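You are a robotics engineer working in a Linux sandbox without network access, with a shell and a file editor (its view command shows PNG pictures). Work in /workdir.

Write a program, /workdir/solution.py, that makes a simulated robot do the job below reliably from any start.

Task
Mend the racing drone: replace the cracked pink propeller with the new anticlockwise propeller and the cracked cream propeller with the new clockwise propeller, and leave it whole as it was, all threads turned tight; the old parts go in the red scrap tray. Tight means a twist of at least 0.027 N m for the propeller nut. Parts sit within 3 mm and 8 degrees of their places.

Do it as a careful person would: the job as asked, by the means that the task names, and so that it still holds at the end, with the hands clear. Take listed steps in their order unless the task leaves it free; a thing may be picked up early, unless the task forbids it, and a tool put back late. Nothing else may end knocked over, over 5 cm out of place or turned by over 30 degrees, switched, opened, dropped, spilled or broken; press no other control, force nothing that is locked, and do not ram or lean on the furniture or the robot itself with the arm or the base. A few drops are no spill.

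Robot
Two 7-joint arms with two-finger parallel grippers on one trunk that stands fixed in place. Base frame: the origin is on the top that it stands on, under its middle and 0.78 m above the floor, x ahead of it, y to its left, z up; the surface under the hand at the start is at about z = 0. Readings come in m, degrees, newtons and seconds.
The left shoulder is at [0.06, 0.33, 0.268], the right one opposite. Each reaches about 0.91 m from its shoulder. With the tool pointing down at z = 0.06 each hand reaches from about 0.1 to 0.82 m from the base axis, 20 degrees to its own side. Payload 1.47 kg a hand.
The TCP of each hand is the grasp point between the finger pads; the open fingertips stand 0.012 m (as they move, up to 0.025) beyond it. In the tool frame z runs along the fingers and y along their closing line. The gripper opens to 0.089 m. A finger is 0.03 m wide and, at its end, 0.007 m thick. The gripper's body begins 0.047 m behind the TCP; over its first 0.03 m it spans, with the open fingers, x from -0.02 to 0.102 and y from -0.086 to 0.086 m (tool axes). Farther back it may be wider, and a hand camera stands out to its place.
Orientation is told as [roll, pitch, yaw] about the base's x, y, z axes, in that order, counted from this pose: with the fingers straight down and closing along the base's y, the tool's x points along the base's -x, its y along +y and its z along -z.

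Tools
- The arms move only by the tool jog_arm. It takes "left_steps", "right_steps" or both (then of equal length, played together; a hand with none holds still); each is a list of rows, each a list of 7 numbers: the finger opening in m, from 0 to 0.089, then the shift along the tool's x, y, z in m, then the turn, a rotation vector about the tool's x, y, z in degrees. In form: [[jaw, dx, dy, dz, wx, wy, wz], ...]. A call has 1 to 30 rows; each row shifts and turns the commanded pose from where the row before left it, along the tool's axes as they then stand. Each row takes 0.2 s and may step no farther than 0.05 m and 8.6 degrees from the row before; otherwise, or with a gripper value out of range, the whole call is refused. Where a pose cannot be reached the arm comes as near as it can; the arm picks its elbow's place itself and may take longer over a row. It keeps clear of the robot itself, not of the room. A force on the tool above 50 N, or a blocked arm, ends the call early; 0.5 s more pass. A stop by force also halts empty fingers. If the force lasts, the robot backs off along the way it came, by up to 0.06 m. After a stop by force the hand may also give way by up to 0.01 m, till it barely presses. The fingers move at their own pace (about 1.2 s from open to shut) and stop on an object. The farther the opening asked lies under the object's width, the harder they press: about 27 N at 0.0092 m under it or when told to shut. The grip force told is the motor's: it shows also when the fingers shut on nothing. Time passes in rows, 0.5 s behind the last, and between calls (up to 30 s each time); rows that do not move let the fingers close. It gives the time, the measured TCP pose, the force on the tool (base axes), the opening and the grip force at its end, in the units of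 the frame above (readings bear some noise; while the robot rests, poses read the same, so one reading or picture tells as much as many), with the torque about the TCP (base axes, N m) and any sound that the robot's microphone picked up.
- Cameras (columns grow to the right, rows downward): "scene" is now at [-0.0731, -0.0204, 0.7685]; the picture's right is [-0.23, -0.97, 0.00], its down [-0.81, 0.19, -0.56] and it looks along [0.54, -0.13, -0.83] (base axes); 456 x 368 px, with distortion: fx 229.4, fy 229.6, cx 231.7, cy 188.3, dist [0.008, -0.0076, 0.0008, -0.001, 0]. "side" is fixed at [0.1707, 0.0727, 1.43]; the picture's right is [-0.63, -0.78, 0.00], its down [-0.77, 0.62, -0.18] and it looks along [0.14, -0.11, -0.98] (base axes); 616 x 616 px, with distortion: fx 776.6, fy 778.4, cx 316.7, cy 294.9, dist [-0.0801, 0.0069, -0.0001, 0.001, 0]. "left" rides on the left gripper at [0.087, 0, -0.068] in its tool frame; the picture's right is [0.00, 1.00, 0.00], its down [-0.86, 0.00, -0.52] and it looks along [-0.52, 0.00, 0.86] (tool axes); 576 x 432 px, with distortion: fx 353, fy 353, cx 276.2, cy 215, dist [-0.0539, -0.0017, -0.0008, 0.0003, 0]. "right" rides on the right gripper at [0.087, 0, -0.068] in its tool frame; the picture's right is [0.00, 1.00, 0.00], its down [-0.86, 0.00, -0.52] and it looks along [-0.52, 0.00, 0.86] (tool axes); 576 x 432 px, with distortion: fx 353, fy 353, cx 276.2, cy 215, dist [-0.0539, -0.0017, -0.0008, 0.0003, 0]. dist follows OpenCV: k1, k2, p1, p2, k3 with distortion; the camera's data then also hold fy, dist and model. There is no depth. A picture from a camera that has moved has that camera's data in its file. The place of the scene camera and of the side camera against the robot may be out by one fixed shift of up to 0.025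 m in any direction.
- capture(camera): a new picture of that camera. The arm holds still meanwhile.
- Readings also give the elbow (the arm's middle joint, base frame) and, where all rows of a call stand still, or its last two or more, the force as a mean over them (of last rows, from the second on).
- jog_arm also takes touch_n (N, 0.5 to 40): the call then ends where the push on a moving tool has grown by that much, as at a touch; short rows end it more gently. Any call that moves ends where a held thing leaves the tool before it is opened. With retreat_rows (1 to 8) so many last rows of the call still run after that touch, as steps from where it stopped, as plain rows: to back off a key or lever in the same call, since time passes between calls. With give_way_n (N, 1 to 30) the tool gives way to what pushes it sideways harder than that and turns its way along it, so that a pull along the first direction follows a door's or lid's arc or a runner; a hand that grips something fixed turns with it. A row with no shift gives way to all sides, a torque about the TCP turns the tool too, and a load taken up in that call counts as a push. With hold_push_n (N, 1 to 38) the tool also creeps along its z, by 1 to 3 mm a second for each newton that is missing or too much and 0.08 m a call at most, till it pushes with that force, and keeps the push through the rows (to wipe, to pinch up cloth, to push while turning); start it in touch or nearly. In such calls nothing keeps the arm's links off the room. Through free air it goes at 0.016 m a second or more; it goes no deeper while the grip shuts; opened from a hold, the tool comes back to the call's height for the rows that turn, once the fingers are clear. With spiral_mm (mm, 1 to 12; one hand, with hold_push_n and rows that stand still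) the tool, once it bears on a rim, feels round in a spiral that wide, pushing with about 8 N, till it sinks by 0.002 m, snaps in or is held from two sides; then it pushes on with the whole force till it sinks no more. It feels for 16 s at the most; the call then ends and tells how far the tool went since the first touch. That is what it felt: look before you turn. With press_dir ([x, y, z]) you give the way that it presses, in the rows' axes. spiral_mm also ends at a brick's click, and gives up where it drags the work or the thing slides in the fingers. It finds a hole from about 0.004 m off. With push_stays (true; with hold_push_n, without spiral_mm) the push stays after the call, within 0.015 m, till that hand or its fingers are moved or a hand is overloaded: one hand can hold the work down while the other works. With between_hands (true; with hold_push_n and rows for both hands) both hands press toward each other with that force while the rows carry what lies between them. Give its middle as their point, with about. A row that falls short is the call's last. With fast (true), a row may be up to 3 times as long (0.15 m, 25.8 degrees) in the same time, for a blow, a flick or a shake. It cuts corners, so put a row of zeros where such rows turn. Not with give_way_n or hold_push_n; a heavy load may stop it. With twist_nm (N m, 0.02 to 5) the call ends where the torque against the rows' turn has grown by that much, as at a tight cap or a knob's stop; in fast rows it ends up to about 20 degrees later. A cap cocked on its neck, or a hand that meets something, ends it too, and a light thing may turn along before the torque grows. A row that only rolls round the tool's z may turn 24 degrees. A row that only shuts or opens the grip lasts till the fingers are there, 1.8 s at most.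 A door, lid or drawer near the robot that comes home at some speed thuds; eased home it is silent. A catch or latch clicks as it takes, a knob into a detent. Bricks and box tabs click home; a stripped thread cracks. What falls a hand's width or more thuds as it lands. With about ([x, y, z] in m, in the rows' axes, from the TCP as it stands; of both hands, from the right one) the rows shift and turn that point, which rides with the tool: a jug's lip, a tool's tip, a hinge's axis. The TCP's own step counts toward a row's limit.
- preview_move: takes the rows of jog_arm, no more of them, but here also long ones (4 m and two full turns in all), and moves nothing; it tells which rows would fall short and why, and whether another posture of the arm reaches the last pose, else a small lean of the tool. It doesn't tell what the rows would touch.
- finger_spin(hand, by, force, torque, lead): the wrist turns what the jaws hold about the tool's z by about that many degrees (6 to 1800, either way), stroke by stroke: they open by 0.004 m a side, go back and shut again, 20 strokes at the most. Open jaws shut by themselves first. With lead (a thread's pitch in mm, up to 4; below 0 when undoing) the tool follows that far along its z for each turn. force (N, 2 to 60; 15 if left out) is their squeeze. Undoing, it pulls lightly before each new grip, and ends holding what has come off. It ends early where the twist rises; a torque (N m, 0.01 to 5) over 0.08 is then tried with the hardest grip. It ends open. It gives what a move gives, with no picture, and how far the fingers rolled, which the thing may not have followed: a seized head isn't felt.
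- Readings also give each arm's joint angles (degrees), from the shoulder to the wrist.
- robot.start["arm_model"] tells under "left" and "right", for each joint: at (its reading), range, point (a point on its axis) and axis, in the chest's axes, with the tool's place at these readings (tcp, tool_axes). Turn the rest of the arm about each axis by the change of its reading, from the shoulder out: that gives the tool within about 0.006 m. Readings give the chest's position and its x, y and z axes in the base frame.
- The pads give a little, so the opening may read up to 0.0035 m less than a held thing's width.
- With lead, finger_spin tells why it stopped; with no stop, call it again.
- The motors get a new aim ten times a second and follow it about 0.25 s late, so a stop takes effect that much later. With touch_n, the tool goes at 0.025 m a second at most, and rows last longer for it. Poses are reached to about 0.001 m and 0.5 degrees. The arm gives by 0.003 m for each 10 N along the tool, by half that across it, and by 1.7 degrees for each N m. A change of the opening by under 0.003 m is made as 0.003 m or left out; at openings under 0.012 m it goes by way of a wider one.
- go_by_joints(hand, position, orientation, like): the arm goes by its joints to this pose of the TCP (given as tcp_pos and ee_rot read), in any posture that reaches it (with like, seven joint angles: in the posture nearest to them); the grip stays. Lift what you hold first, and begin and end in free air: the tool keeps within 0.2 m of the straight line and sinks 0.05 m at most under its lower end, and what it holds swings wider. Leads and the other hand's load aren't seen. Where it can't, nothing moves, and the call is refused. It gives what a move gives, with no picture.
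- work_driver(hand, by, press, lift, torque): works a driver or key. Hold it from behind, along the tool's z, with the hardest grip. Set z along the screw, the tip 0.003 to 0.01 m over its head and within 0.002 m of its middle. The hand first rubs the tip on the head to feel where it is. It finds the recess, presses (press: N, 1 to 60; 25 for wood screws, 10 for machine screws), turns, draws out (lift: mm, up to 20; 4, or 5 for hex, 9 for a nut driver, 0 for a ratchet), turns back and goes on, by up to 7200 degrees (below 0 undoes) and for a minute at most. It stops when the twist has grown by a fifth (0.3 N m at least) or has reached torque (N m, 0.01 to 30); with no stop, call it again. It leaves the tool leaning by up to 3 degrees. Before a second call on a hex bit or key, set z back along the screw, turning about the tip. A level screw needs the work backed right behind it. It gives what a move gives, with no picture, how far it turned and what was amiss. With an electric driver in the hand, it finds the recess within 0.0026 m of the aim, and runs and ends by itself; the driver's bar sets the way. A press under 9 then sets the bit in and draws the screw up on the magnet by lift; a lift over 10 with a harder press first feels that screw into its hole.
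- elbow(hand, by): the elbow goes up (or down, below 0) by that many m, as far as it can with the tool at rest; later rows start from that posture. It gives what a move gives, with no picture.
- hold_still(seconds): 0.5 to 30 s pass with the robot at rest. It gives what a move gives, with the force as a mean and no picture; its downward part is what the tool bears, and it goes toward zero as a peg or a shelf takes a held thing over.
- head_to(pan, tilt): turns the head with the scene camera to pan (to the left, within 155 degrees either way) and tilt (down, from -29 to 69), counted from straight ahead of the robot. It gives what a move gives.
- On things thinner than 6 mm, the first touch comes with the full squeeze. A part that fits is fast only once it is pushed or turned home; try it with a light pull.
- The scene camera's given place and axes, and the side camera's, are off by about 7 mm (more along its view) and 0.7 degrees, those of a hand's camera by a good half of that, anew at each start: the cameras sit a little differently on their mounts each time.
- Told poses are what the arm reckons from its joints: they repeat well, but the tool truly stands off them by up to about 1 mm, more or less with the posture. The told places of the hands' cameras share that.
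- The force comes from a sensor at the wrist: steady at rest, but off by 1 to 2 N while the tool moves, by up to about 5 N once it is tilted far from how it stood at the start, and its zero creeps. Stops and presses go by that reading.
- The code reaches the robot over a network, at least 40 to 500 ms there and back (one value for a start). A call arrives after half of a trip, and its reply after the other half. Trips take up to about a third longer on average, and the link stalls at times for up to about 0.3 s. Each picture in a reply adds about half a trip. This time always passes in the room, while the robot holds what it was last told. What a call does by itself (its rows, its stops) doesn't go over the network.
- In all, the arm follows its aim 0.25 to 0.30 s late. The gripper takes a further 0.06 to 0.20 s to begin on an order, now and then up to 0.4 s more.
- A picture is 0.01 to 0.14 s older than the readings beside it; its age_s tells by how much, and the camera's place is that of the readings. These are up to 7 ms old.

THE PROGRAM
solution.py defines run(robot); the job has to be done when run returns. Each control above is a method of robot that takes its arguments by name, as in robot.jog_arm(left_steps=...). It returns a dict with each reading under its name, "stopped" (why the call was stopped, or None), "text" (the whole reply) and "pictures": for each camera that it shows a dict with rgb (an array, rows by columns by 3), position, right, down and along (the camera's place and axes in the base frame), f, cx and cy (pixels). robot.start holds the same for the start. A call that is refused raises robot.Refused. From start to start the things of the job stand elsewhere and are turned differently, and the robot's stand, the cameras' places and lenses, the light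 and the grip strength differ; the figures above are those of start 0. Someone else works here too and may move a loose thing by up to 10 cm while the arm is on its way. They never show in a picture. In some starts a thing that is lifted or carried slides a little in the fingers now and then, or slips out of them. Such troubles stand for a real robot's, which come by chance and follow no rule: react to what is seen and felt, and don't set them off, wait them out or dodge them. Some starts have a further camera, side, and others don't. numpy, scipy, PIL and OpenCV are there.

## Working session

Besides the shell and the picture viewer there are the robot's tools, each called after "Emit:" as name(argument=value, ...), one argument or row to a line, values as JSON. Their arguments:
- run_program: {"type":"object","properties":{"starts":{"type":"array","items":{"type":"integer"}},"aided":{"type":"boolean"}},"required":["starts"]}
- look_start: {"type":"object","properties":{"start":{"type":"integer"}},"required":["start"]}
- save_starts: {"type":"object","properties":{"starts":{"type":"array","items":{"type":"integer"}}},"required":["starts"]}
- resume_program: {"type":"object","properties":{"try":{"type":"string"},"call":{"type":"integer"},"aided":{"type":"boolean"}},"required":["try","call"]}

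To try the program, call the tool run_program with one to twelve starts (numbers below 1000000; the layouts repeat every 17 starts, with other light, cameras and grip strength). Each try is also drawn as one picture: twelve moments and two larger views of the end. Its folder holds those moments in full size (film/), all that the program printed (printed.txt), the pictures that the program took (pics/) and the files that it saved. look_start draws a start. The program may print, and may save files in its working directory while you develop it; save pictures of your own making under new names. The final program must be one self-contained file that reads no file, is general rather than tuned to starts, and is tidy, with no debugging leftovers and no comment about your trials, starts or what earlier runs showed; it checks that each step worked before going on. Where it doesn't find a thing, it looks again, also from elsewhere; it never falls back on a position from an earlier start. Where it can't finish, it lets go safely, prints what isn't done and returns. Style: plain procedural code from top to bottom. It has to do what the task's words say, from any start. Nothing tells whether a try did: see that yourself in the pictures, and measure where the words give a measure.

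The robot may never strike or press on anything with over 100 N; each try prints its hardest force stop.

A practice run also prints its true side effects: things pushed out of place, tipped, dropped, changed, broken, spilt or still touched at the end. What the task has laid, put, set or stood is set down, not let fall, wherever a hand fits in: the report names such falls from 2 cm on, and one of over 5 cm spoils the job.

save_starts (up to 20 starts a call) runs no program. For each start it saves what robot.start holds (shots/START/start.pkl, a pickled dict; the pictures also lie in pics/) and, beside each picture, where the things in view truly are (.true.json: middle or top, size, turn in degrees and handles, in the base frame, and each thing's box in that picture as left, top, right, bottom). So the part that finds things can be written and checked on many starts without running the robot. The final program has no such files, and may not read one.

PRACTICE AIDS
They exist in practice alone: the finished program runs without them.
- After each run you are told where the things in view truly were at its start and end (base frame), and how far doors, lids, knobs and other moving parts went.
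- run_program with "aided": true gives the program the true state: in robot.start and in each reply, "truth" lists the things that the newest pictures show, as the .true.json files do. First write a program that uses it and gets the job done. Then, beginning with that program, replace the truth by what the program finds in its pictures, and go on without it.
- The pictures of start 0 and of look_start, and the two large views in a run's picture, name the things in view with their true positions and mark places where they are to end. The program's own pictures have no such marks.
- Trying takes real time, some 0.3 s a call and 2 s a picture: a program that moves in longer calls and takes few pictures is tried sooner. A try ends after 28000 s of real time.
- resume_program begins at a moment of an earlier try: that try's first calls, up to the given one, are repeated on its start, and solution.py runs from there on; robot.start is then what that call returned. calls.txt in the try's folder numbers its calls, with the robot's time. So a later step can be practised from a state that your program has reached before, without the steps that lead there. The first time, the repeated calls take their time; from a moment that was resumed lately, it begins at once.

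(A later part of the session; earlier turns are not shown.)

View /workdir/view/m.png

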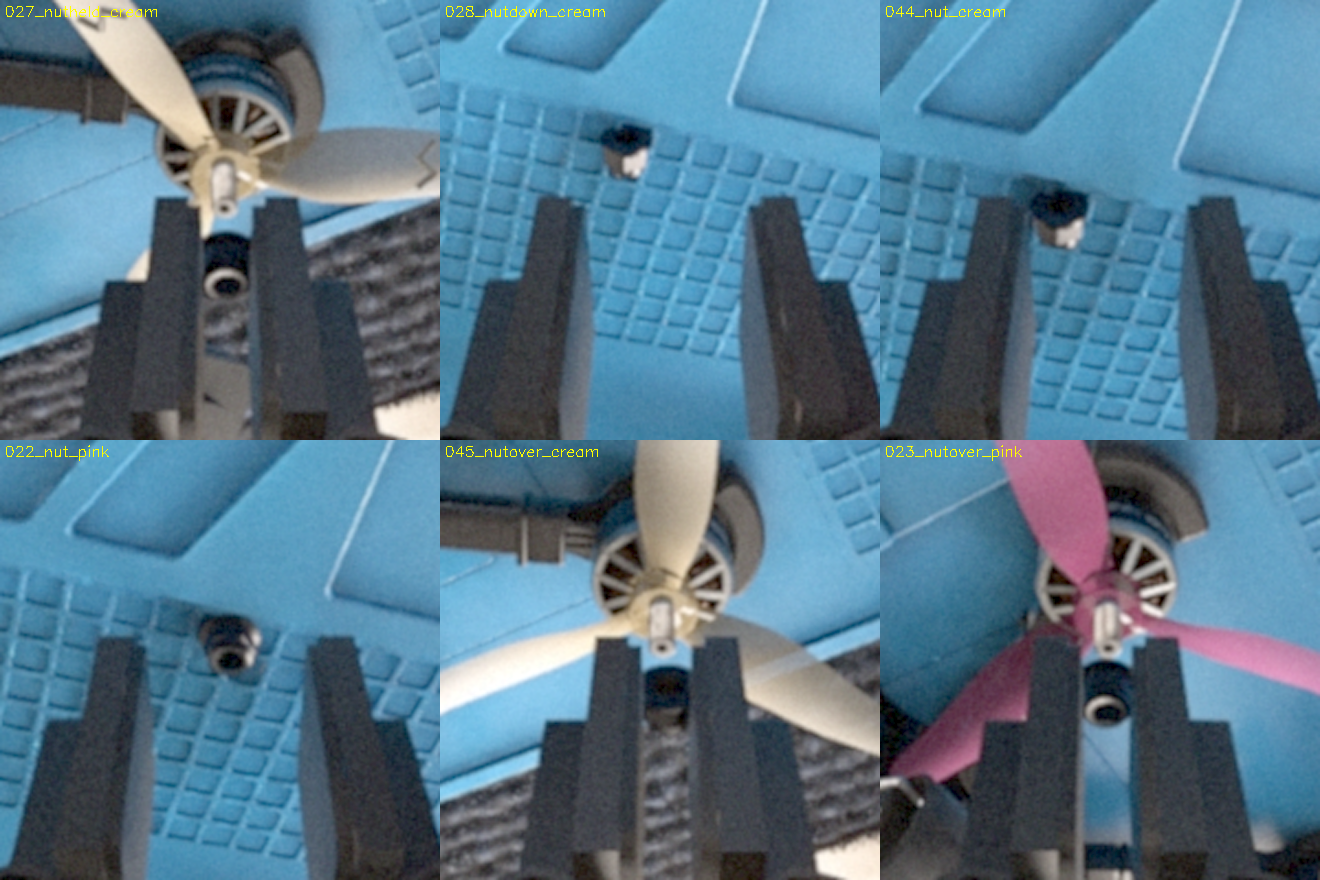

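```bash
cd /workdir; cat dev/p/motion.py; cat dev/p/dbg.py
```

```text
import cv2
import numpy as np
from scipy.spatial.transform import Rotation

SHOULDER = {'left': np.array([0.06, 0.33, 0.268]), 'right': np.array([0.06, -0.33, 0.268])}
LENS = np.array([0.087, 0.0, -0.068])       # hand camera, in the tool's axes
UPRIGHT = np.diag([-1.0, 1.0, -1.0])        # the tool's axes at orientation [0, 0, 0]
OPEN = 0.089

now = {}


class Trouble(Exception):
    """A step has failed, and trying again did not help."""


def unit(angle):
    return np.array([np.cos(np.radians(angle)), np.sin(np.radians(angle)), 0.0])


def up(height):
    return np.array([0.0, 0.0, height])


def at(point, height):
    return np.array([point[0], point[1], height])


def direction(vector):
    return float(np.degrees(np.arctan2(vector[1], vector[0])))


def wrap(angle, period=360.0):
    return (angle + period / 2) % period - period / 2


def gap(a, b):
    return float(np.hypot(a[0] - b[0], a[1] - b[1]))


def bearing(point, hand='right'):
    return direction(point - SHOULDER[hand])


def facing(heading, tilt=0.0, roll=0.0):
    """Tool axes: the camera lies toward heading, and the fingers lean that way by tilt."""
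    turn = Rotation.from_euler('ZYZ', [heading + 180, tilt, -roll], degrees=True)
    return turn.as_matrix() @ UPRIGHT


def order(control, **arguments):
    now['reply'] = getattr(now['robot'], control)(**arguments)
    return now['reply']


def reading(name, hand='right'):
    return np.array(now['reply'][hand + '_' + name])


def pose(hand='right'):
    axes = Rotation.from_euler('xyz', reading('ee_rot', hand), degrees=True).as_matrix() @ UPRIGHT
    return reading('tcp_pos', hand), axes


def aim(hand='right'):
    """The commanded pose, drawn toward the measured one so that no offset builds up."""
    (point, axes), (seen, seen_axes) = now[hand + ' aim'], pose(hand)
    turn = Rotation.from_matrix(axes.T @ seen_axes).as_rotvec()
    return point + 0.4 * (seen - point), axes @ Rotation.from_rotvec(0.4 * turn).as_matrix()


def heading_now():
    axes = pose()[1]
    return direction(axes[:, 1]) + 90


def jog(rows, hand='right', **options):
    """Plays the rows and follows the commanded pose; tells whether something stopped them."""
    point, axes = aim(hand)
    for first in range(0, len(rows), 30):
        part = np.array(rows[first:first + 30], float)
        now[hand + ' jaw'] = part[-1, 0]
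        stopped = order('jog_arm', **{hand + '_steps': part.tolist()}, **options)['stopped']
        for step in part:
            point, axes = point + axes @ step[1:4], axes @ Rotation.from_rotvec(step[4:], degrees=True).as_matrix()
        now[hand + ' aim'] = pose(hand) if stopped or 'hold_push_n' in options else (point, axes)
        if stopped:
            return True
    return False


def row(jaw, shift=(0, 0, 0), turn=(0, 0, 0)):
    return [jaw, *shift, *turn]


def grip(jaw, hand='right'):
    jog([row(jaw)], hand)
    return float(reading('width', hand))


def glide(point, axes=None, hand='right', step=0.04, jaw=None, **options):
    """Moves the TCP along a straight line; tells whether something stopped it."""
    here, start = aim(hand)
    turn = Rotation.from_matrix(start.T @ (start if axes is None else axes)).as_rotvec(degrees=True)
    count = int(np.ceil(max(np.linalg.norm(point - here) / step, np.linalg.norm(turn) / 8, 1)))
    jaw = now[hand + ' jaw'] if jaw is None else jaw
    rows = []
    for k in range(count):
        frame = start @ Rotation.from_rotvec(turn * k / count, degrees=True).as_matrix()
        rows.append(row(jaw, frame.T @ (point - here) / count, turn / count))
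    return jog(rows, hand, **options)


def swing(point, axes, hand='right', like=None):
    """Goes by the joints, by default into the posture with the elbow straight up."""
    if like is None:
        side = 1 if hand == 'right' else -1
        wrist = bearing(point - 0.24 * axes[:, 2], hand)
        like = [side * wrist, 15, 0, 110, 0, 70, -side * wrap(direction(axes[:, 1]) + 90 - wrist)]
    turn = Rotation.from_matrix(axes @ UPRIGHT).as_euler('xyz', degrees=True)
    reply = order('go_by_joints', hand=hand, position=[float(v) for v in point],
                  orientation=turn.tolist(), like=[float(v) for v in like])
    now[hand + ' aim'] = pose(hand) if reply['stopped'] else (point, axes)
    if reply['stopped']:
        raise Trouble('the %s arm met something on its way' % hand)


def push_felt():
    """The upward force on the right tool, at rest."""
    order('hold_still', seconds=0.5)
    return float(reading('ft_force')[2])


def begin(robot):
    now.clear()
    now.update(robot=robot, reply=robot.start)
    for hand in SHOULDER:
        now[hand + ' aim'], now[hand + ' jaw'] = pose(hand), min(OPEN, float(reading('width', hand)))
import pickle
def log(tag, joints=False):
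    r = now['reply']
    notes = ' '.join(l for l in r['text'].split('\n') if 'heard' in l or 'leant' in l or 'short' in l)
    print(tag, 't%.0f' % r['t'], r['right_tcp_pos'], 'h%.0f' % heading_now(), 'F', r['right_ft_force'], 'T', r['right_torque'][2], 'w', r['right_width'], 'L', r['left_ft_force'], r['right_joint angles'] if joints else '', (r['stopped'] or '')[:70], notes)
def shoot(tag, camera='right'):
    r = now['robot'].capture(camera=camera)
    pic = dict(r['pictures'][camera]); pic['truth'] = r.get('truth'); pic['tag'] = tag
    pic['reading'] = {k: v for k, v in now['reply'].items() if k not in ('pictures', 'truth', 'arm_model')}
    now['shots'] = now.get('shots', 0) + 1
    pickle.dump(pic, open('%03d_%s.pkl' % (now['shots'], tag), 'wb'))
    return pic
def things(pic, word, near=None, rad=0.03):
    return [t for t in pic['truth'] if word in t['name'] and 'centre' in t and (near is None or gap(t['centre'], near) < rad)]
def true_prop(t):
    pink = t['name'].startswith(('cracked pink', 'anticlockwise'))
    off = np.array([0.010, -0.004]) if pink else np.array([0.007, 0.009])
    a = np.radians(t['yaw'] + 90); c, s = np.cos(a), np.sin(a)
    hub = np.array(t['centre'][:2]) - np.array([[c, -s], [s, c]]) @ off
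    return np.r_[hub, t['centre'][2]], (t['yaw'] + (98 if pink else 70)) % 120
def brief(pic, near):
    print('     ', [(t['name'][:12], t['centre'], t.get('yaw', t.get('now')), t.get('foot_top_z'), t.get('tilt')) for t in things(pic, '', near) if 'prop' in t['name'] or 'motor' in t['name']])
```

```bash
cd /workdir; cat dev/p/stub.py; cat dev/p/task.py
```

```text
NAMES = {'pink': ('cracked pink propeller', 'anticlockwise propeller'), 'cream': ('cracked cream propeller', 'clockwise propeller')}
MOTOR = {'pink': 'rear left motor', 'cream': 'front left motor'}
def overhead(point, height):
    axes = facing(bearing(point), 31)
    swing(at(point, height) - axes @ LENS, axes)
def survey():
    pic = shoot('scene', 'scene')
    mat = [t for t in pic['truth'] if 'cracked' in t['name']] or [t for t in now['robot'].start['truth'] if 'cracked' in t['name']]
    c = np.mean([t['centre'] for t in mat], 0) + [0.005, 0.075, 0]
    overhead(c, 0.34)
    pic = shoot('survey')
    for kind in ('pink', 'cream'):
        now[kind] = at(true_prop(things(pic, NAMES[kind][0])[0])[0], 0.0)
    now['aft'] = direction(now['pink'] - now['cream'])
    now['shaft'] = 0.0468
def calibrate():
    M = at(now['cream'], now['shaft']); b = bearing(M)
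    for k, (h, q) in enumerate(((135, (0.02, 0, 0.17)), (135, (0, 0, .05)), (45, (0, 0, .05)), (-45, (0, 0, .05)), (-135, (0, 0, .05)), (-90, (.05, .06, .08)), (-90, (.05, -.06, .08)), (-90, (.07, 0, .15)))):
        axes = facing(b + h)
        swing(M - axes @ q, axes)
        if k == 0: grip(0.03)
        shoot('cal%d' % k)
def find_shaft(kind, tag):
    pic = shoot(tag + '_' + kind)
    t = things(pic, MOTOR[kind])
    if t:
        if gap(t[0]['centre'], now[kind]) > 0.003: print('MOVED', kind, t[0]['centre'], now[kind])
        now[kind] = at(t[0]['centre'], 0.0)
    else: print('motor not in view')
    p = [t for t in things(pic, 'propeller', now[kind]) if 'nut' not in t['name']]
    brief(pic, now[kind])
    return true_prop(p[0])[1] if p else None
def find_new(kind):
    overhead(now['cream'] + [0.14, 0.43, 0], 0.36)
    pic = shoot('stand_' + kind)
    t = [t for t in things(pic, '') if t['name'] == NAMES[kind][1] and t['centre'][2] < 0.03]
    return true_prop(t[0])
def see_prop(kind, which, guess, tag):
    pic = shoot(tag + '_' + kind)
    t = [t for t in things(pic, '', guess, 0.14) if t['name'] == NAMES[kind][which]]
    brief(pic, guess)
    if not t: return None
    hub, blade = true_prop(min(t, key=lambda t: gap(t['centre'], guess)))
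    if gap(hub, guess) > 0.005: print('MOVED', tag, hub, guess)
    return hub, blade
def see_nut(guess, tag):
    pic = shoot(tag); brief(pic, guess)
    t = [t for t in things(pic, 'propeller nut', guess, 0.14) if t['centre'][2] < 0.02]
    return at(t[0]['centre'], 0) if t else None
def see_tray(camera, tag):
    pic = shoot(tag, camera)
    t = things(pic, 'red scrap tray') or [t for t in now['robot'].start['truth'] if t['name'] == 'red scrap tray' and 'centre' in t]
    print('      tray', t[0]['centre'], t[0]['yaw'])
    return at(t[0]['centre'], 0), t[0]['yaw']


# ---------------------------------------------------------------- the job

NUT_SHUT, NUT_OPEN, PROP_SHUT = 0.004, 0.016, 0.072
OFFSET = 0.025
# Per propeller, in degrees from the drone's nose-to-tail line.
LAYOUT = {
    'pink': dict(post=42, hand=(-115, 57, -72), like=[31, 50, 0, 80, 66, 66, -52], wait=(0.0, 0.16, 0.10), blade=36),
    'cream': dict(post=147, hand=(-55, 55, -73), like=[78, 45, 2, 125, 30, -45, 65], wait=(-0.04, 0.08, 0.11), blade=245),
}


def level(above):
    return now['shaft'] + above


def along_drone(shift):
    return shift[0] * unit(now['aft']) + shift[1] * unit(now['aft'] + 90) + up(shift[2])


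def stow_left():
    swing(np.array([0.2, 0.55, 0.25]), facing(-30), 'left')


def post_pose(kind):
    plan = LAYOUT[kind]
    axes = facing(now['aft'] + plan['hand'][0], *plan['hand'][1:])
    tip = at(now[kind] + 0.056 * unit(now['aft'] + plan['post']), level(-0.018))
    return tip - 0.025 * axes[:, 2], axes


def block(kind):
    point, axes = post_pose(kind)
    swing(point + along_drone(LAYOUT[kind]['wait']), axes, 'left', LAYOUT[kind]['like'])
    glide(point - 0.02 * axes[:, 2] + up(0.04), axes, 'left', jaw=0.0)
    stopped = glide(point, axes, 'left', step=0.005, touch_n=4)
    print('block', stopped, reading('tcp_pos', 'left') - point, reading('joint angles', 'left'), reading('elbow', 'left'))


def unblock(kind):
    point, axes = pose('left')
    glide(point - 0.02 * axes[:, 2] + up(0.04), axes, 'left', step=0.02)
    glide(point + along_drone(LAYOUT[kind]['wait']), axes, 'left')
    stow_left()


def regrip(point, heading):
    here, axes = aim()
    turn = wrap(heading_now() - heading)
    count = int(abs(turn) // 24.001) + 1
    turn = np.clip(turn / count, -24, 24)
    return ([row(NUT_OPEN), row(NUT_OPEN, axes.T @ (point - here))]
            + [row(NUT_OPEN, turn=(0, 0, turn))] * count + [row(NUT_OPEN), row(NUT_SHUT)])


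def twist(angle, pace=24, pitch=0.0008):
    count = int(np.ceil(abs(angle) / pace))
    return [row(NUT_SHUT, (0, 0, pitch * angle / 360 / count), (0, 0, angle / count))] * count


def turn_rotor(kind, blade):
    """Turns the motor by its nut or shaft, so that the finger post finds room between two blades."""
    error = wrap(now['aft'] + LAYOUT[kind]['post'] + 60 - blade, 120)
    middle = bearing(now[kind]) - 95
    axes = facing(middle - error / 2)
    glide(at(now[kind], level(0.04)), axes, jaw=0.024)
    glide(at(now[kind], level(0.0187)), axes, step=0.005)
    grip(0.001); log('rotor %.0f' % error)
    jog([[0.001] + r[1:] for r in twist(-error, 8, 0)])
    grip(0.024)
    glide(at(now[kind], level(0.043)), facing(middle))


def undo_nut(kind):
    middle = bearing(now[kind]) - 95
    swing(at(now[kind], level(0.08)), facing(middle))
    glide(at(now[kind], level(0.043)), jaw=0.03)
    blade = find_shaft(kind, 'before')
    glide(at(now[kind], level(0.03)), jaw=0.0); grip(0.0)
    glide(at(now[kind], level(0.018)), step=0.001, touch_n=1.5); log('shaft top')
    now['shaft'] = pose()[0][2] - 0.0241
    glide(at(now[kind], level(0.03)))
    turn_rotor(kind, blade)
    find_shaft(kind, 'turned')
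    block(kind)
    glide(at(now[kind], level(0.0187)), step=0.005)
    for k in range(30):
        height = level(0.0187 + min(0.0002 * k, 0.003))
        jog(regrip(at(now[kind], height), middle - 60) + twist(-120))
        if k % 4 == 0 or k > 16: log('undo %d' % k)
        if not 0.0072 < reading('width') < 0.0098: raise Trouble('nut lost')
        if k >= 18:
            rest = push_felt()
            glide(pose()[0] + up(0.0025), step=0.001)
            pull = rest - push_felt()
            print('   pull', pull)
            if pull < 1.0:
                break
            glide(at(now[kind], height), step=0.001)
    now[kind] = at(pose()[0], 0.0)
    glide(at(now[kind], level(0.038)), step=0.004); log('lifted')
    brief(shoot('nutheld_' + kind), now[kind])
    spot = (now['pink'] + now['cream']) / 2 + along_drone((0.004, -0.10, 0))
    axes = facing(bearing(spot) - 65)
    glide(at(spot, level(0.035)), axes, step=0.02)
    glide(at(spot, level(-0.008)), axes, step=0.02)
    glide(at(spot, level(-0.022)), axes, step=0.001, touch_n=1.5); log('parked')
    now['nut'] = at(pose()[0], 0.0)
    grip(0.024)
    glide(at(spot, level(0.02)), axes)
    see_nut(now['nut'], 'nutdown_' + kind)
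    unblock(kind)


def prop_grip(hub, blade, tilt=0.0, deep=0.010):
    axes = facing(blade + 90, tilt)
    return hub + OFFSET * unit(blade) - deep * axes[:, 2], axes


def scrap_old(kind):
    wanted = now['aft'] + LAYOUT[kind]['blade']
    tray, tray_turn = see_tray('scene', 'trayscene_' + kind)
    point, axes = prop_grip(at(now[kind], level(-0.012)), wanted)
    glide(at(now['nut'], level(0.06)))
    swing(at(now['nut'], level(0.06)), axes)
    glide(at(point, level(0.045)), axes, jaw=OPEN); log('over old', True)
    blade = find_shaft(kind, 'old')
    blade = wanted + wrap(blade - wanted, 120)
    point, axes = prop_grip(at(now[kind], level(-0.012)), blade)
    glide(point + up(0.025), axes)
    glide(point, axes, step=0.002, touch_n=2); log('at old')
    grip(PROP_SHUT); log('gripped')
    glide(*prop_grip(at(now[kind], level(-0.012)), wanted), step=0.002); log('turned')
    glide(at(pose()[0], level(0.023)), step=0.002); log('pulled')
    see_prop(kind, 0, now[kind], 'oldheld')
    glide(pose()[0] + along_drone((-0.03, -0.07, 0)), step=0.02)
    heading = tray_turn + 90 + wrap((90 if kind == 'pink' else -90) - tray_turn - 90, 90)
    glide(at(tray, level(0.023)), facing(heading), step=0.025); log('over tray', True)
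    tray, tray_turn = see_tray('right', 'tray_' + kind)
    glide(at(tray, level(-0.012)), facing(heading), step=0.01)
    glide(at(tray, level(-0.029)), facing(heading), step=0.001, touch_n=1.5); log('in tray')
    grip(OPEN)
    glide(at(tray, level(0.08)))
    brief(shoot('scrapped_' + kind), tray)


def reaching(hub, blade):
    blade = bearing(hub) - 90 + wrap(blade - bearing(hub) + 90, 120)
    for tilt in range(0, 41, 2):
        point, axes = prop_grip(hub, blade, tilt, 0.007)
        if np.linalg.norm(point + up(0.03) - 0.24 * axes[:, 2] - SHOULDER['right']) < 0.722:
            return point, axes, blade, tilt
    raise Trouble('out of reach')


def fit_new(kind):
    hub, blade = find_new(kind)
    point, axes, blade, tilt = reaching(hub, blade)
    swing(point + up(0.10) - 0.03 * unit(bearing(hub)), axes)
    glide(point + up(0.045), axes); log('over new, tilt %d' % tilt, True)
    hub, blade = see_prop(kind, 1, hub, 'new')
    point, axes, blade, tilt = reaching(hub, blade)
    glide(point + up(0.025), axes)
    glide(point, axes, step=0.002, touch_n=2); log('at new')
    grip(PROP_SHUT); log('gripped')
    drop = pose()[0][2] - hub[2]
    glide(pose()[0] + up(0.025), step=0.003); log('off peg')
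    see_prop(kind, 1, hub, 'newheld')
    wanted = now['aft'] + LAYOUT[kind]['blade']
    point, axes = prop_grip(at(now[kind], level(0.010)), wanted, tilt, 0.007)
    side = (now['pink'] + now['cream']) / 2 + along_drone((-0.01, -0.08, 0))
    glide(at(pose()[0] - 0.08 * unit(bearing(hub)), level(0.08)), step=0.025)
    glide(at(side, level(0.08)), axes, step=0.025); log('carried', True)
    glide(at(side, point[2]), axes, step=0.02)
    glide(point + along_drone((0, -0.025, 0)), axes, step=0.02); log('beside', True)
    find_shaft(kind, 'bare')
    glide(point, axes, step=0.01)
    for attempt in range(3):
        hub, blade = see_prop(kind, 1, now[kind], 'newover')
        point = at(pose()[0] + now[kind] - hub, point[2])
        glide(point, axes)
        rest = push_felt()
        glide(point - up(0.016), axes, step=0.001, touch_n=1.5); log('down')
        if pose()[0][2] - drop > level(0.002):
            jog(circle(PROP_SHUT, 0.002), hold_push_n=2, press_dir=[float(v) for v in axes.T @ up(-1)]); log('circled')
        if pose()[0][2] - drop < level(0.0015):
            break
        glide(point, axes, step=0.003)
    glide(at(pose()[0], level(-0.006) + drop), axes, step=0.001, touch_n=3); log('on shaft')
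    brief(shoot('onshaft_' + kind), now[kind])
    grip(OPEN)
    glide(pose()[0] + up(0.03), step=0.01)
    brief(shoot('released_' + kind), now[kind])
    glide(at(now['nut'], level(0.045)))
    middle = bearing(now[kind]) - 95
    swing(at(now['nut'], level(0.06)), facing(middle))
    glide(at(now[kind], level(0.043)), jaw=0.03)
    find_shaft(kind, 'unpressed')
    glide(at(now[kind], level(0.035)), jaw=0.009); grip(0.009)
    glide(at(now[kind], level(0.008)), step=0.001, touch_n=10); log('pressed')
    glide(at(now[kind], level(0.043)), step=0.01); grip(0.03)
    blade = find_shaft(kind, 'pressed')
    turn_rotor(kind, blade)
    find_shaft(kind, 'turned2')


def circle(jaw, radius):
    t = np.linspace(0, 1, 31)
    reach = radius * np.minimum(1, 0.35 + t) * (t > 0)
    axes = pose()[1]
    path = np.array([r * unit(720 * s) for r, s in zip(reach, t)])
    return [row(jaw, axes.T @ d) for d in np.diff(path, axis=0)]


def tighten_nut(kind):
    middle = bearing(now[kind]) - 95
    spot = now['nut']
    axes = facing(bearing(spot) - 65)
    glide(at(spot, level(0.035)), axes)
    glide(at(spot, level(0.0)), axes, jaw=0.024)
    spot = see_nut(spot, 'nut_' + kind)
    glide(at(spot, level(-0.005)), axes)
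    glide(at(spot, level(-0.0163)), axes, step=0.002, touch_n=1.5)
    grip(NUT_SHUT); log('nut picked')
    glide(at(spot, level(0.035)), axes, step=0.015)
    axes = facing(middle + 60)
    glide(at(now[kind], level(0.038)), axes, step=0.02); log('nut over')
    find_shaft(kind, 'nutover')
    block(kind)
    for attempt in range(3):
        glide(at(now[kind], level(0.032)), axes, step=0.004)
        glide(at(now[kind], level(0.019)), axes, step=0.001, touch_n=1.5); log('nut down')
        if pose()[0][2] > level(0.0262):
            jog(circle(NUT_SHUT, 0.0018), hold_push_n=2); log('circled')
        if pose()[0][2] < level(0.0262):
            break
    else:
        raise Trouble('nut does not go on')
    now[kind] = at(pose()[0], 0.0)
    jog(twist(120)); log('first')
    for k in range(32):
        rows = regrip(at(now[kind], level(max(0.0187, 0.0225 - 0.0003 * k))), middle + 60)
        if k < 15:
            jog(rows + twist(120))
            if k % 4 == 0: log('tighten %d' % k)
            continue
        jog(rows)
        stopped = jog(twist(120, 4), twist_nm=0.04); log('tighten %d' % k)
        if stopped:
            order('hold_still', seconds=0.5); log('held')
            if reading('torque')[2] > 0.035:
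                break
    grip(0.024)
    glide(at(now[kind], level(0.043)), step=0.01)
    find_shaft(kind, 'tight')
    unblock(kind)


def run(robot):
    begin(robot)
    stow_left()
    survey()
    #calibrate()
    for kind in ('pink', 'cream'):
        undo_nut(kind)
        scrap_old(kind)
        fit_new(kind)
        tighten_nut(kind)
    glide(at(now['nut'], level(0.12)))
```

```bash
cd /workdir; cat dev/lib0.py; cat dev/mont.py; ls runs; ls runs/034_start9 | head -80; ls shots/0
```

```text
import numpy as np, cv2, pickle, time
from scipy.spatial.transform import Rotation as Rot
R0 = np.diag([-1.0, 1.0, -1.0])
S = {}
def rotm(rpy):
    if np.shape(rpy) == (3,3): return np.array(rpy)
    return Rot.from_euler('xyz', rpy, degrees=True).as_matrix() @ R0
def note(r, tag=''):
    S['last'] = r
    return r
def pose(h):
    r = S['last']
    return np.array(r[h+'_tcp_pos']), rotm(r[h+'_ee_rot'])
def sync(h): S['cmd'][h] = pose(h)
def show(h, tag='', j=False):
    r = S['last']
    print(tag, 't', r['t'], h[0], r[h+'_tcp_pos'], r[h+'_ee_rot'], 'F', r[h+'_ft_force'], 'T', r[h+'_torque'], 'w', r[h+'_width'], 'g', r[h+'_grasp_force'], r[h+'_joint angles'] if j else '', (r['stopped'] or '')[:60])
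def extra(r):
    skip = ('t:', 'left_', 'right_', 'chest', 'head pan')
    print('   >>', ' | '.join(l for l in r['text'].split('\n') if not l.startswith(skip)))
def rows_to(h, p, rpy, jaw, step=0.04, ang=8.0):
    p0, Ra = S['cmd'][h]
    Rb = rotm(rpy)
    rv = Rot.from_matrix(Ra.T @ Rb).as_rotvec(degrees=True)
    d = np.array(p) - p0
    n = int(max(1, np.ceil(np.linalg.norm(d)/step), np.ceil(np.linalg.norm(rv)/ang)))
    rows = []
    R = Ra
    for i in range(n):
        rows.append([jaw, *(R.T @ d / n), *(rv/n)])
        R = R @ Rot.from_rotvec(rv/n, degrees=True).as_matrix()
    return [[float(x) for x in r] for r in rows]
def move(h, p, rpy, jaw=None, step=0.04, **kw):
    if jaw is None: jaw = S['jaw'][h]
    S['jaw'][h] = jaw
    rows = rows_to(h, p, rpy, jaw, step)
    S['cmd'][h] = (np.array(p, float), rotm(rpy))
    for i in range(0, len(rows), 30):
        r = note(S['robot'].jog_arm(**{h+'_steps': rows[i:i+30]}, **kw))
        if r['stopped']:
            sync(h); break
    return r
def grip(h, jaw):
    S['jaw'][h] = jaw
    return note(S['robot'].jog_arm(**{h+'_steps': [[jaw,0,0,0,0,0,0]]}))
def still(s=0.5): return note(S['robot'].hold_still(seconds=s))
def snap(cam, name=None):
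    r = S['robot'].capture(camera=cam)
    pic = dict(r['pictures'][cam])
    if name:
        pic['reading'] = {k: v for k, v in S['last'].items() if k not in ('pictures',)}
        pic['truth'] = r.get('truth')
        pickle.dump(pic, open(name+'.pkl', 'wb'))
    return pic
def init(robot):
    S['robot'] = robot; note(robot.start)
    S['jaw'] = {h: min(0.089, robot.start[h+'_width']) for h in ('left', 'right')}
    S['cmd'] = {h: pose(h) for h in ('left', 'right')}
def aim(heading, elev, roll=0.0):
    """tool z along heading (deg), elev degrees below level; roll 0: camera on top"""
    a, e = np.radians(heading), np.radians(elev)
    z = np.array([np.cos(a)*np.cos(e), np.sin(a)*np.cos(e), -np.sin(e)])
    x = np.array([np.cos(a)*np.sin(e), np.sin(a)*np.sin(e), np.cos(e)])
    return np.column_stack([x, np.cross(z, x), z]) @ Rot.from_euler('z', roll, degrees=True).as_matrix()
def rpy_of(R): return [float(v) for v in Rot.from_matrix(R @ R0.T).as_euler('xyz', degrees=True)]
def goj(h, p, R, like=None):
    kw = dict(like=like) if like is not None else {}
    r = note(S['robot'].go_by_joints(hand=h, position=[float(v) for v in p], orientation=rpy_of(rotm(R)), **kw))
    S['cmd'][h] = (np.array(p, float), rotm(R))
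    return r
def chain(h, q):
    m = S['model'][h]
    R, t = np.eye(3), S['chest'].copy()
    pts, axes = [], []
    for k in range(7):
        a, p = np.array(m['axis'][k]), np.array(m['point'][k])
        a = a/np.linalg.norm(a)
        pts.append(R @ p + t); axes.append(R @ a)
        Rk = cv2.Rodrigues(a*np.radians(q[k]-m['at'][k]))[0]
        t = t + R @ (p - Rk @ p); R = R @ Rk
    return R @ np.array(m['tcp']) + t, R @ np.array(m['tool_axes']).T, np.array(pts), np.array(axes)
def ik(h, p, R, q0, pull=0.2, iters=80, w=None):
    q = np.array(q0, float); q0 = q.copy()
    lim = np.array(S['model'][h]['range'])
    for i in range(iters):
        tp, tR, pts, axes = chain(h, q)
        e = np.r_[p - tp, 0.3*cv2.Rodrigues(R @ tR.T)[0].ravel()]
        J = np.vstack([np.cross(axes, tp-pts).T, 0.3*axes.T])
        Ji = J.T @ np.linalg.inv(J @ J.T + 1e-4*np.eye(6))
        dq = Ji @ e
        if i < iters-15: dq = dq + pull*(np.eye(7) - Ji @ J) @ (np.radians(q0-q)*(w if w is not None else 1))
        dq *= min(1, 0.3/max(1e-9, np.abs(dq).max()))
        q = np.clip(q + np.degrees(dq), lim[:,0]+3, lim[:,1]-3)
    return q, np.linalg.norm(e)
def init_model(start):
    S['model'] = start['arm_model']; S['chest'] = np.array(start['chest position'])
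def posture(h, p, R):
    if h == 'right':
        b = np.degrees(np.arctan2(p[1]+0.33, p[0]-0.06))
        yaw = np.degrees(np.arctan2(-R[1,0], -R[0,0]))
        j7 = 180 - (yaw - b) % 360
        return ik(h, np.array(p), R, [b,0,0,130,0,45,j7], w=np.array([1,0,1,0,1,0,0]))
    b = np.degrees(np.arctan2(p[1]-0.33, p[0]-0.06))
    yaw = np.degrees(np.arctan2(-R[1,0], -R[0,0]))
    j7 = (yaw - b) % 360 - 180
    return ik(h, np.array(p), R, [-b,20,0,110,0,30,j7], w=np.array([1,0,1,0,0.5,0,0]))
def go(h, p, R):
    R = rotm(R)
    q, e = posture(h, p, R)
    r = goj(h, p, R, like=[float(v) for v in q])
    return r
def Kof(pic): return np.array([[pic['f'],0,pic['cx']],[0,pic.get('fy',pic['f']),pic['cy']],[0,0,1]])
def project(pic, P):
    P = np.asarray(P, float)
    d = P - pic['position']
    z = d @ pic['along']; x = d @ pic['right']/z; y = d @ pic['down']/z
    k1,k2,p1,p2,k3 = pic['dist']; r2 = x*x+y*y
    g = 1+k1*r2+k2*r2*r2+k3*r2**3
    return np.stack([pic['f']*(x*g+2*p1*x*y+p2*(r2+2*x*x))+pic['cx'], pic['fy']*(y*g+p1*(r2+2*y*y)+2*p2*x*y)+pic['cy']], -1)
def ray(pic, uv):
    x,y = cv2.undistortPoints(np.array([[uv]],float),Kof(pic),np.array(pic['dist']))[0,0]
    return x*pic['right']+y*pic['down']+pic['along']
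def onplane(pic, uv, z):
    d = ray(pic, uv); return pic['position']+d*(z-pic['position'][2])/d[2]
def ortho(pic, c, z, half, res):
    """x to the right, y up"""
    g = np.arange(-half, half+res/2, res)
    X, Y = np.meshgrid(c[0]+g, c[1]-g)
    uv = project(pic, np.stack([X,Y,np.full_like(X,z)],-1)).astype(np.float32)
    return cv2.remap(pic['rgb'], uv[...,0], uv[...,1], cv2.INTER_CUBIC)
def tr(cam, name, near, save=None, rad=0.05):
    r = S['robot'].capture(camera=cam)
    if save: pickle.dump(dict(r['pictures'][cam], reading={k:v for k,v in S['last'].items() if k!='pictures'}), open(save+'.pkl','wb'))
    print('     ', [(t['centre'], t.get('yaw', t.get('now')), t.get('foot_top_z'), t.get('tilt')) for t in r.get('truth') or []
        if name in t['name'] and 'centre' in t and np.hypot(t['centre'][0]-near[0], t['centre'][1]-near[1])<rad])
def unit(b): return np.array([np.cos(np.radians(b)), np.sin(np.radians(b)), 0])
def Z(z): return np.array([0,0,z])
def settle(h, p, R, tol=0.00025, tries=6, ztol=0.0005):
    R = rotm(R); p = np.array(p)
    for i in range(tries):
        q, Q = pose(h)
        e = p - q; rv = Rot.from_matrix(Q.T @ R).as_rotvec(degrees=True)
        if np.hypot(*e[:2]) < tol and abs(e[2]) < ztol and np.abs(rv[:2]).max() < 0.35 and abs(rv[2]) < 1: break
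        note(S['robot'].jog_arm(**{h+'_steps': [[S['jaw'][h], *map(float, Q.T @ e*0.7), *map(float, rv*0.5)], [S['jaw'][h],0,0,0,0,0,0]]}))
    S['cmd'][h] = (p, R)
    return i
CAM = np.array([0.087,0,-0.068])
def bearing(p, h='right'): return np.degrees(np.arctan2(p[1]+(0.33 if h=='right' else -0.33), p[0]-0.06))
def overhead(c, height, heading):
    R = aim(heading, 58.8); return np.array([c[0],c[1],height]) - R @ CAM, R
def find(truth, name): return [t for t in truth if t['name']==name and 'centre' in t]
import sys, cv2, numpy as np, pickle
def load(f):
    if f.endswith('.pkl'): return pickle.load(open(f,'rb'))['rgb'][:,:,::-1].copy()
    return cv2.imread(f)
def mont(files, out, cols=2, crop=None, scale=1.0, gamma=1.0):
    ims=[]
    for f in files:
        im=load(f) if isinstance(f,str) else f
        if crop: im=im[crop[1]:crop[3],crop[0]:crop[2]]
        im=cv2.resize(im,None,fx=scale,fy=scale,interpolation=cv2.INTER_CUBIC)
        if gamma!=1: im=(255*(im/255.)**gamma).astype(np.uint8)
        if isinstance(f,str): cv2.putText(im,f.split('/')[-1][:-4],(4,16),0,0.5,(0,255,255),1)
        ims.append(im)
    H=max(i.shape[0] for i in ims); W=max(i.shape[1] for i in ims)
    ims=[cv2.copyMakeBorder(i,0,H-i.shape[0],0,W-i.shape[1],0) for i in ims]
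    while len(ims)%cols: ims.append(ims[0]*0)
    cv2.imwrite(out,np.vstack([np.hstack(ims[i:i+cols]) for i in range(0,len(ims),cols)]))
if __name__=='__main__':
    import argparse
    a=argparse.ArgumentParser(); a.add_argument('files',nargs='+'); a.add_argument('-o',default='/workdir/view/m.png'); a.add_argument('-c',type=int,default=2); a.add_argument('--crop',type=int,nargs=4); a.add_argument('-s',type=float,default=1); a.add_argument('-g',type=float,default=1)
    a=a.parse_args(); mont(a.files,a.o,a.c,a.crop,a.s,a.g)
002_start0
003_start0
004_start0
005_start0
006_start0
007_start0
008_start0
009_start0
010_start0
011_start0
012_start0
013_start0
014_start0
015_start0
016_start0
017_start0
018_start0
019_start0
020_start0
021_start0
022_start0
023_start0
024_start0
024_start16
024_start8
025_start0
026_start0
027_start0
028_start0
029_start0
030_start0
031_start0
032_start0
033_start0
034_start9
001_scene.pkl
002_survey.pkl
003_before_pink.pkl
004_turned_pink.pkl
005_nutheld_pink.pkl
006_nutdown_pink.pkl
007_trayscene_pink.pkl
008_old_pink.pkl
009_oldheld_pink.pkl
010_tray_pink.pkl
011_scrapped_pink.pkl
012_stand_pink.pkl
013_new_pink.pkl
014_newheld_pink.pkl
015_bare_pink.pkl
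016_newover_pink.pkl
017_onshaft_pink.pkl
018_released_pink.pkl
019_unpressed_pink.pkl
020_pressed_pink.pkl
021_turned2_pink.pkl
022_nut_pink.pkl
023_nutover_pink.pkl
024_tight_pink.pkl
025_before_cream.pkl
026_turned_cream.pkl
027_nutheld_cream.pkl
028_nutdown_cream.pkl
029_trayscene_cream.pkl
030_old_cream.pkl
031_oldheld_cream.pkl
032_tray_cream.pkl
033_scrapped_cream.pkl
034_stand_cream.pkl
035_new_cream.pkl
036_newheld_cream.pkl
037_bare_cream.pkl
038_newover_cream.pkl
039_onshaft_cream.pkl
040_released_cream.pkl
041_unpressed_cream.pkl
042_pressed_cream.pkl
043_turned2_cream.pkl
044_nut_cream.pkl
045_nutover_cream.pkl
calls.txt
film
film.png
pics
printed.txt
solution.py
pics
start.pkl
```

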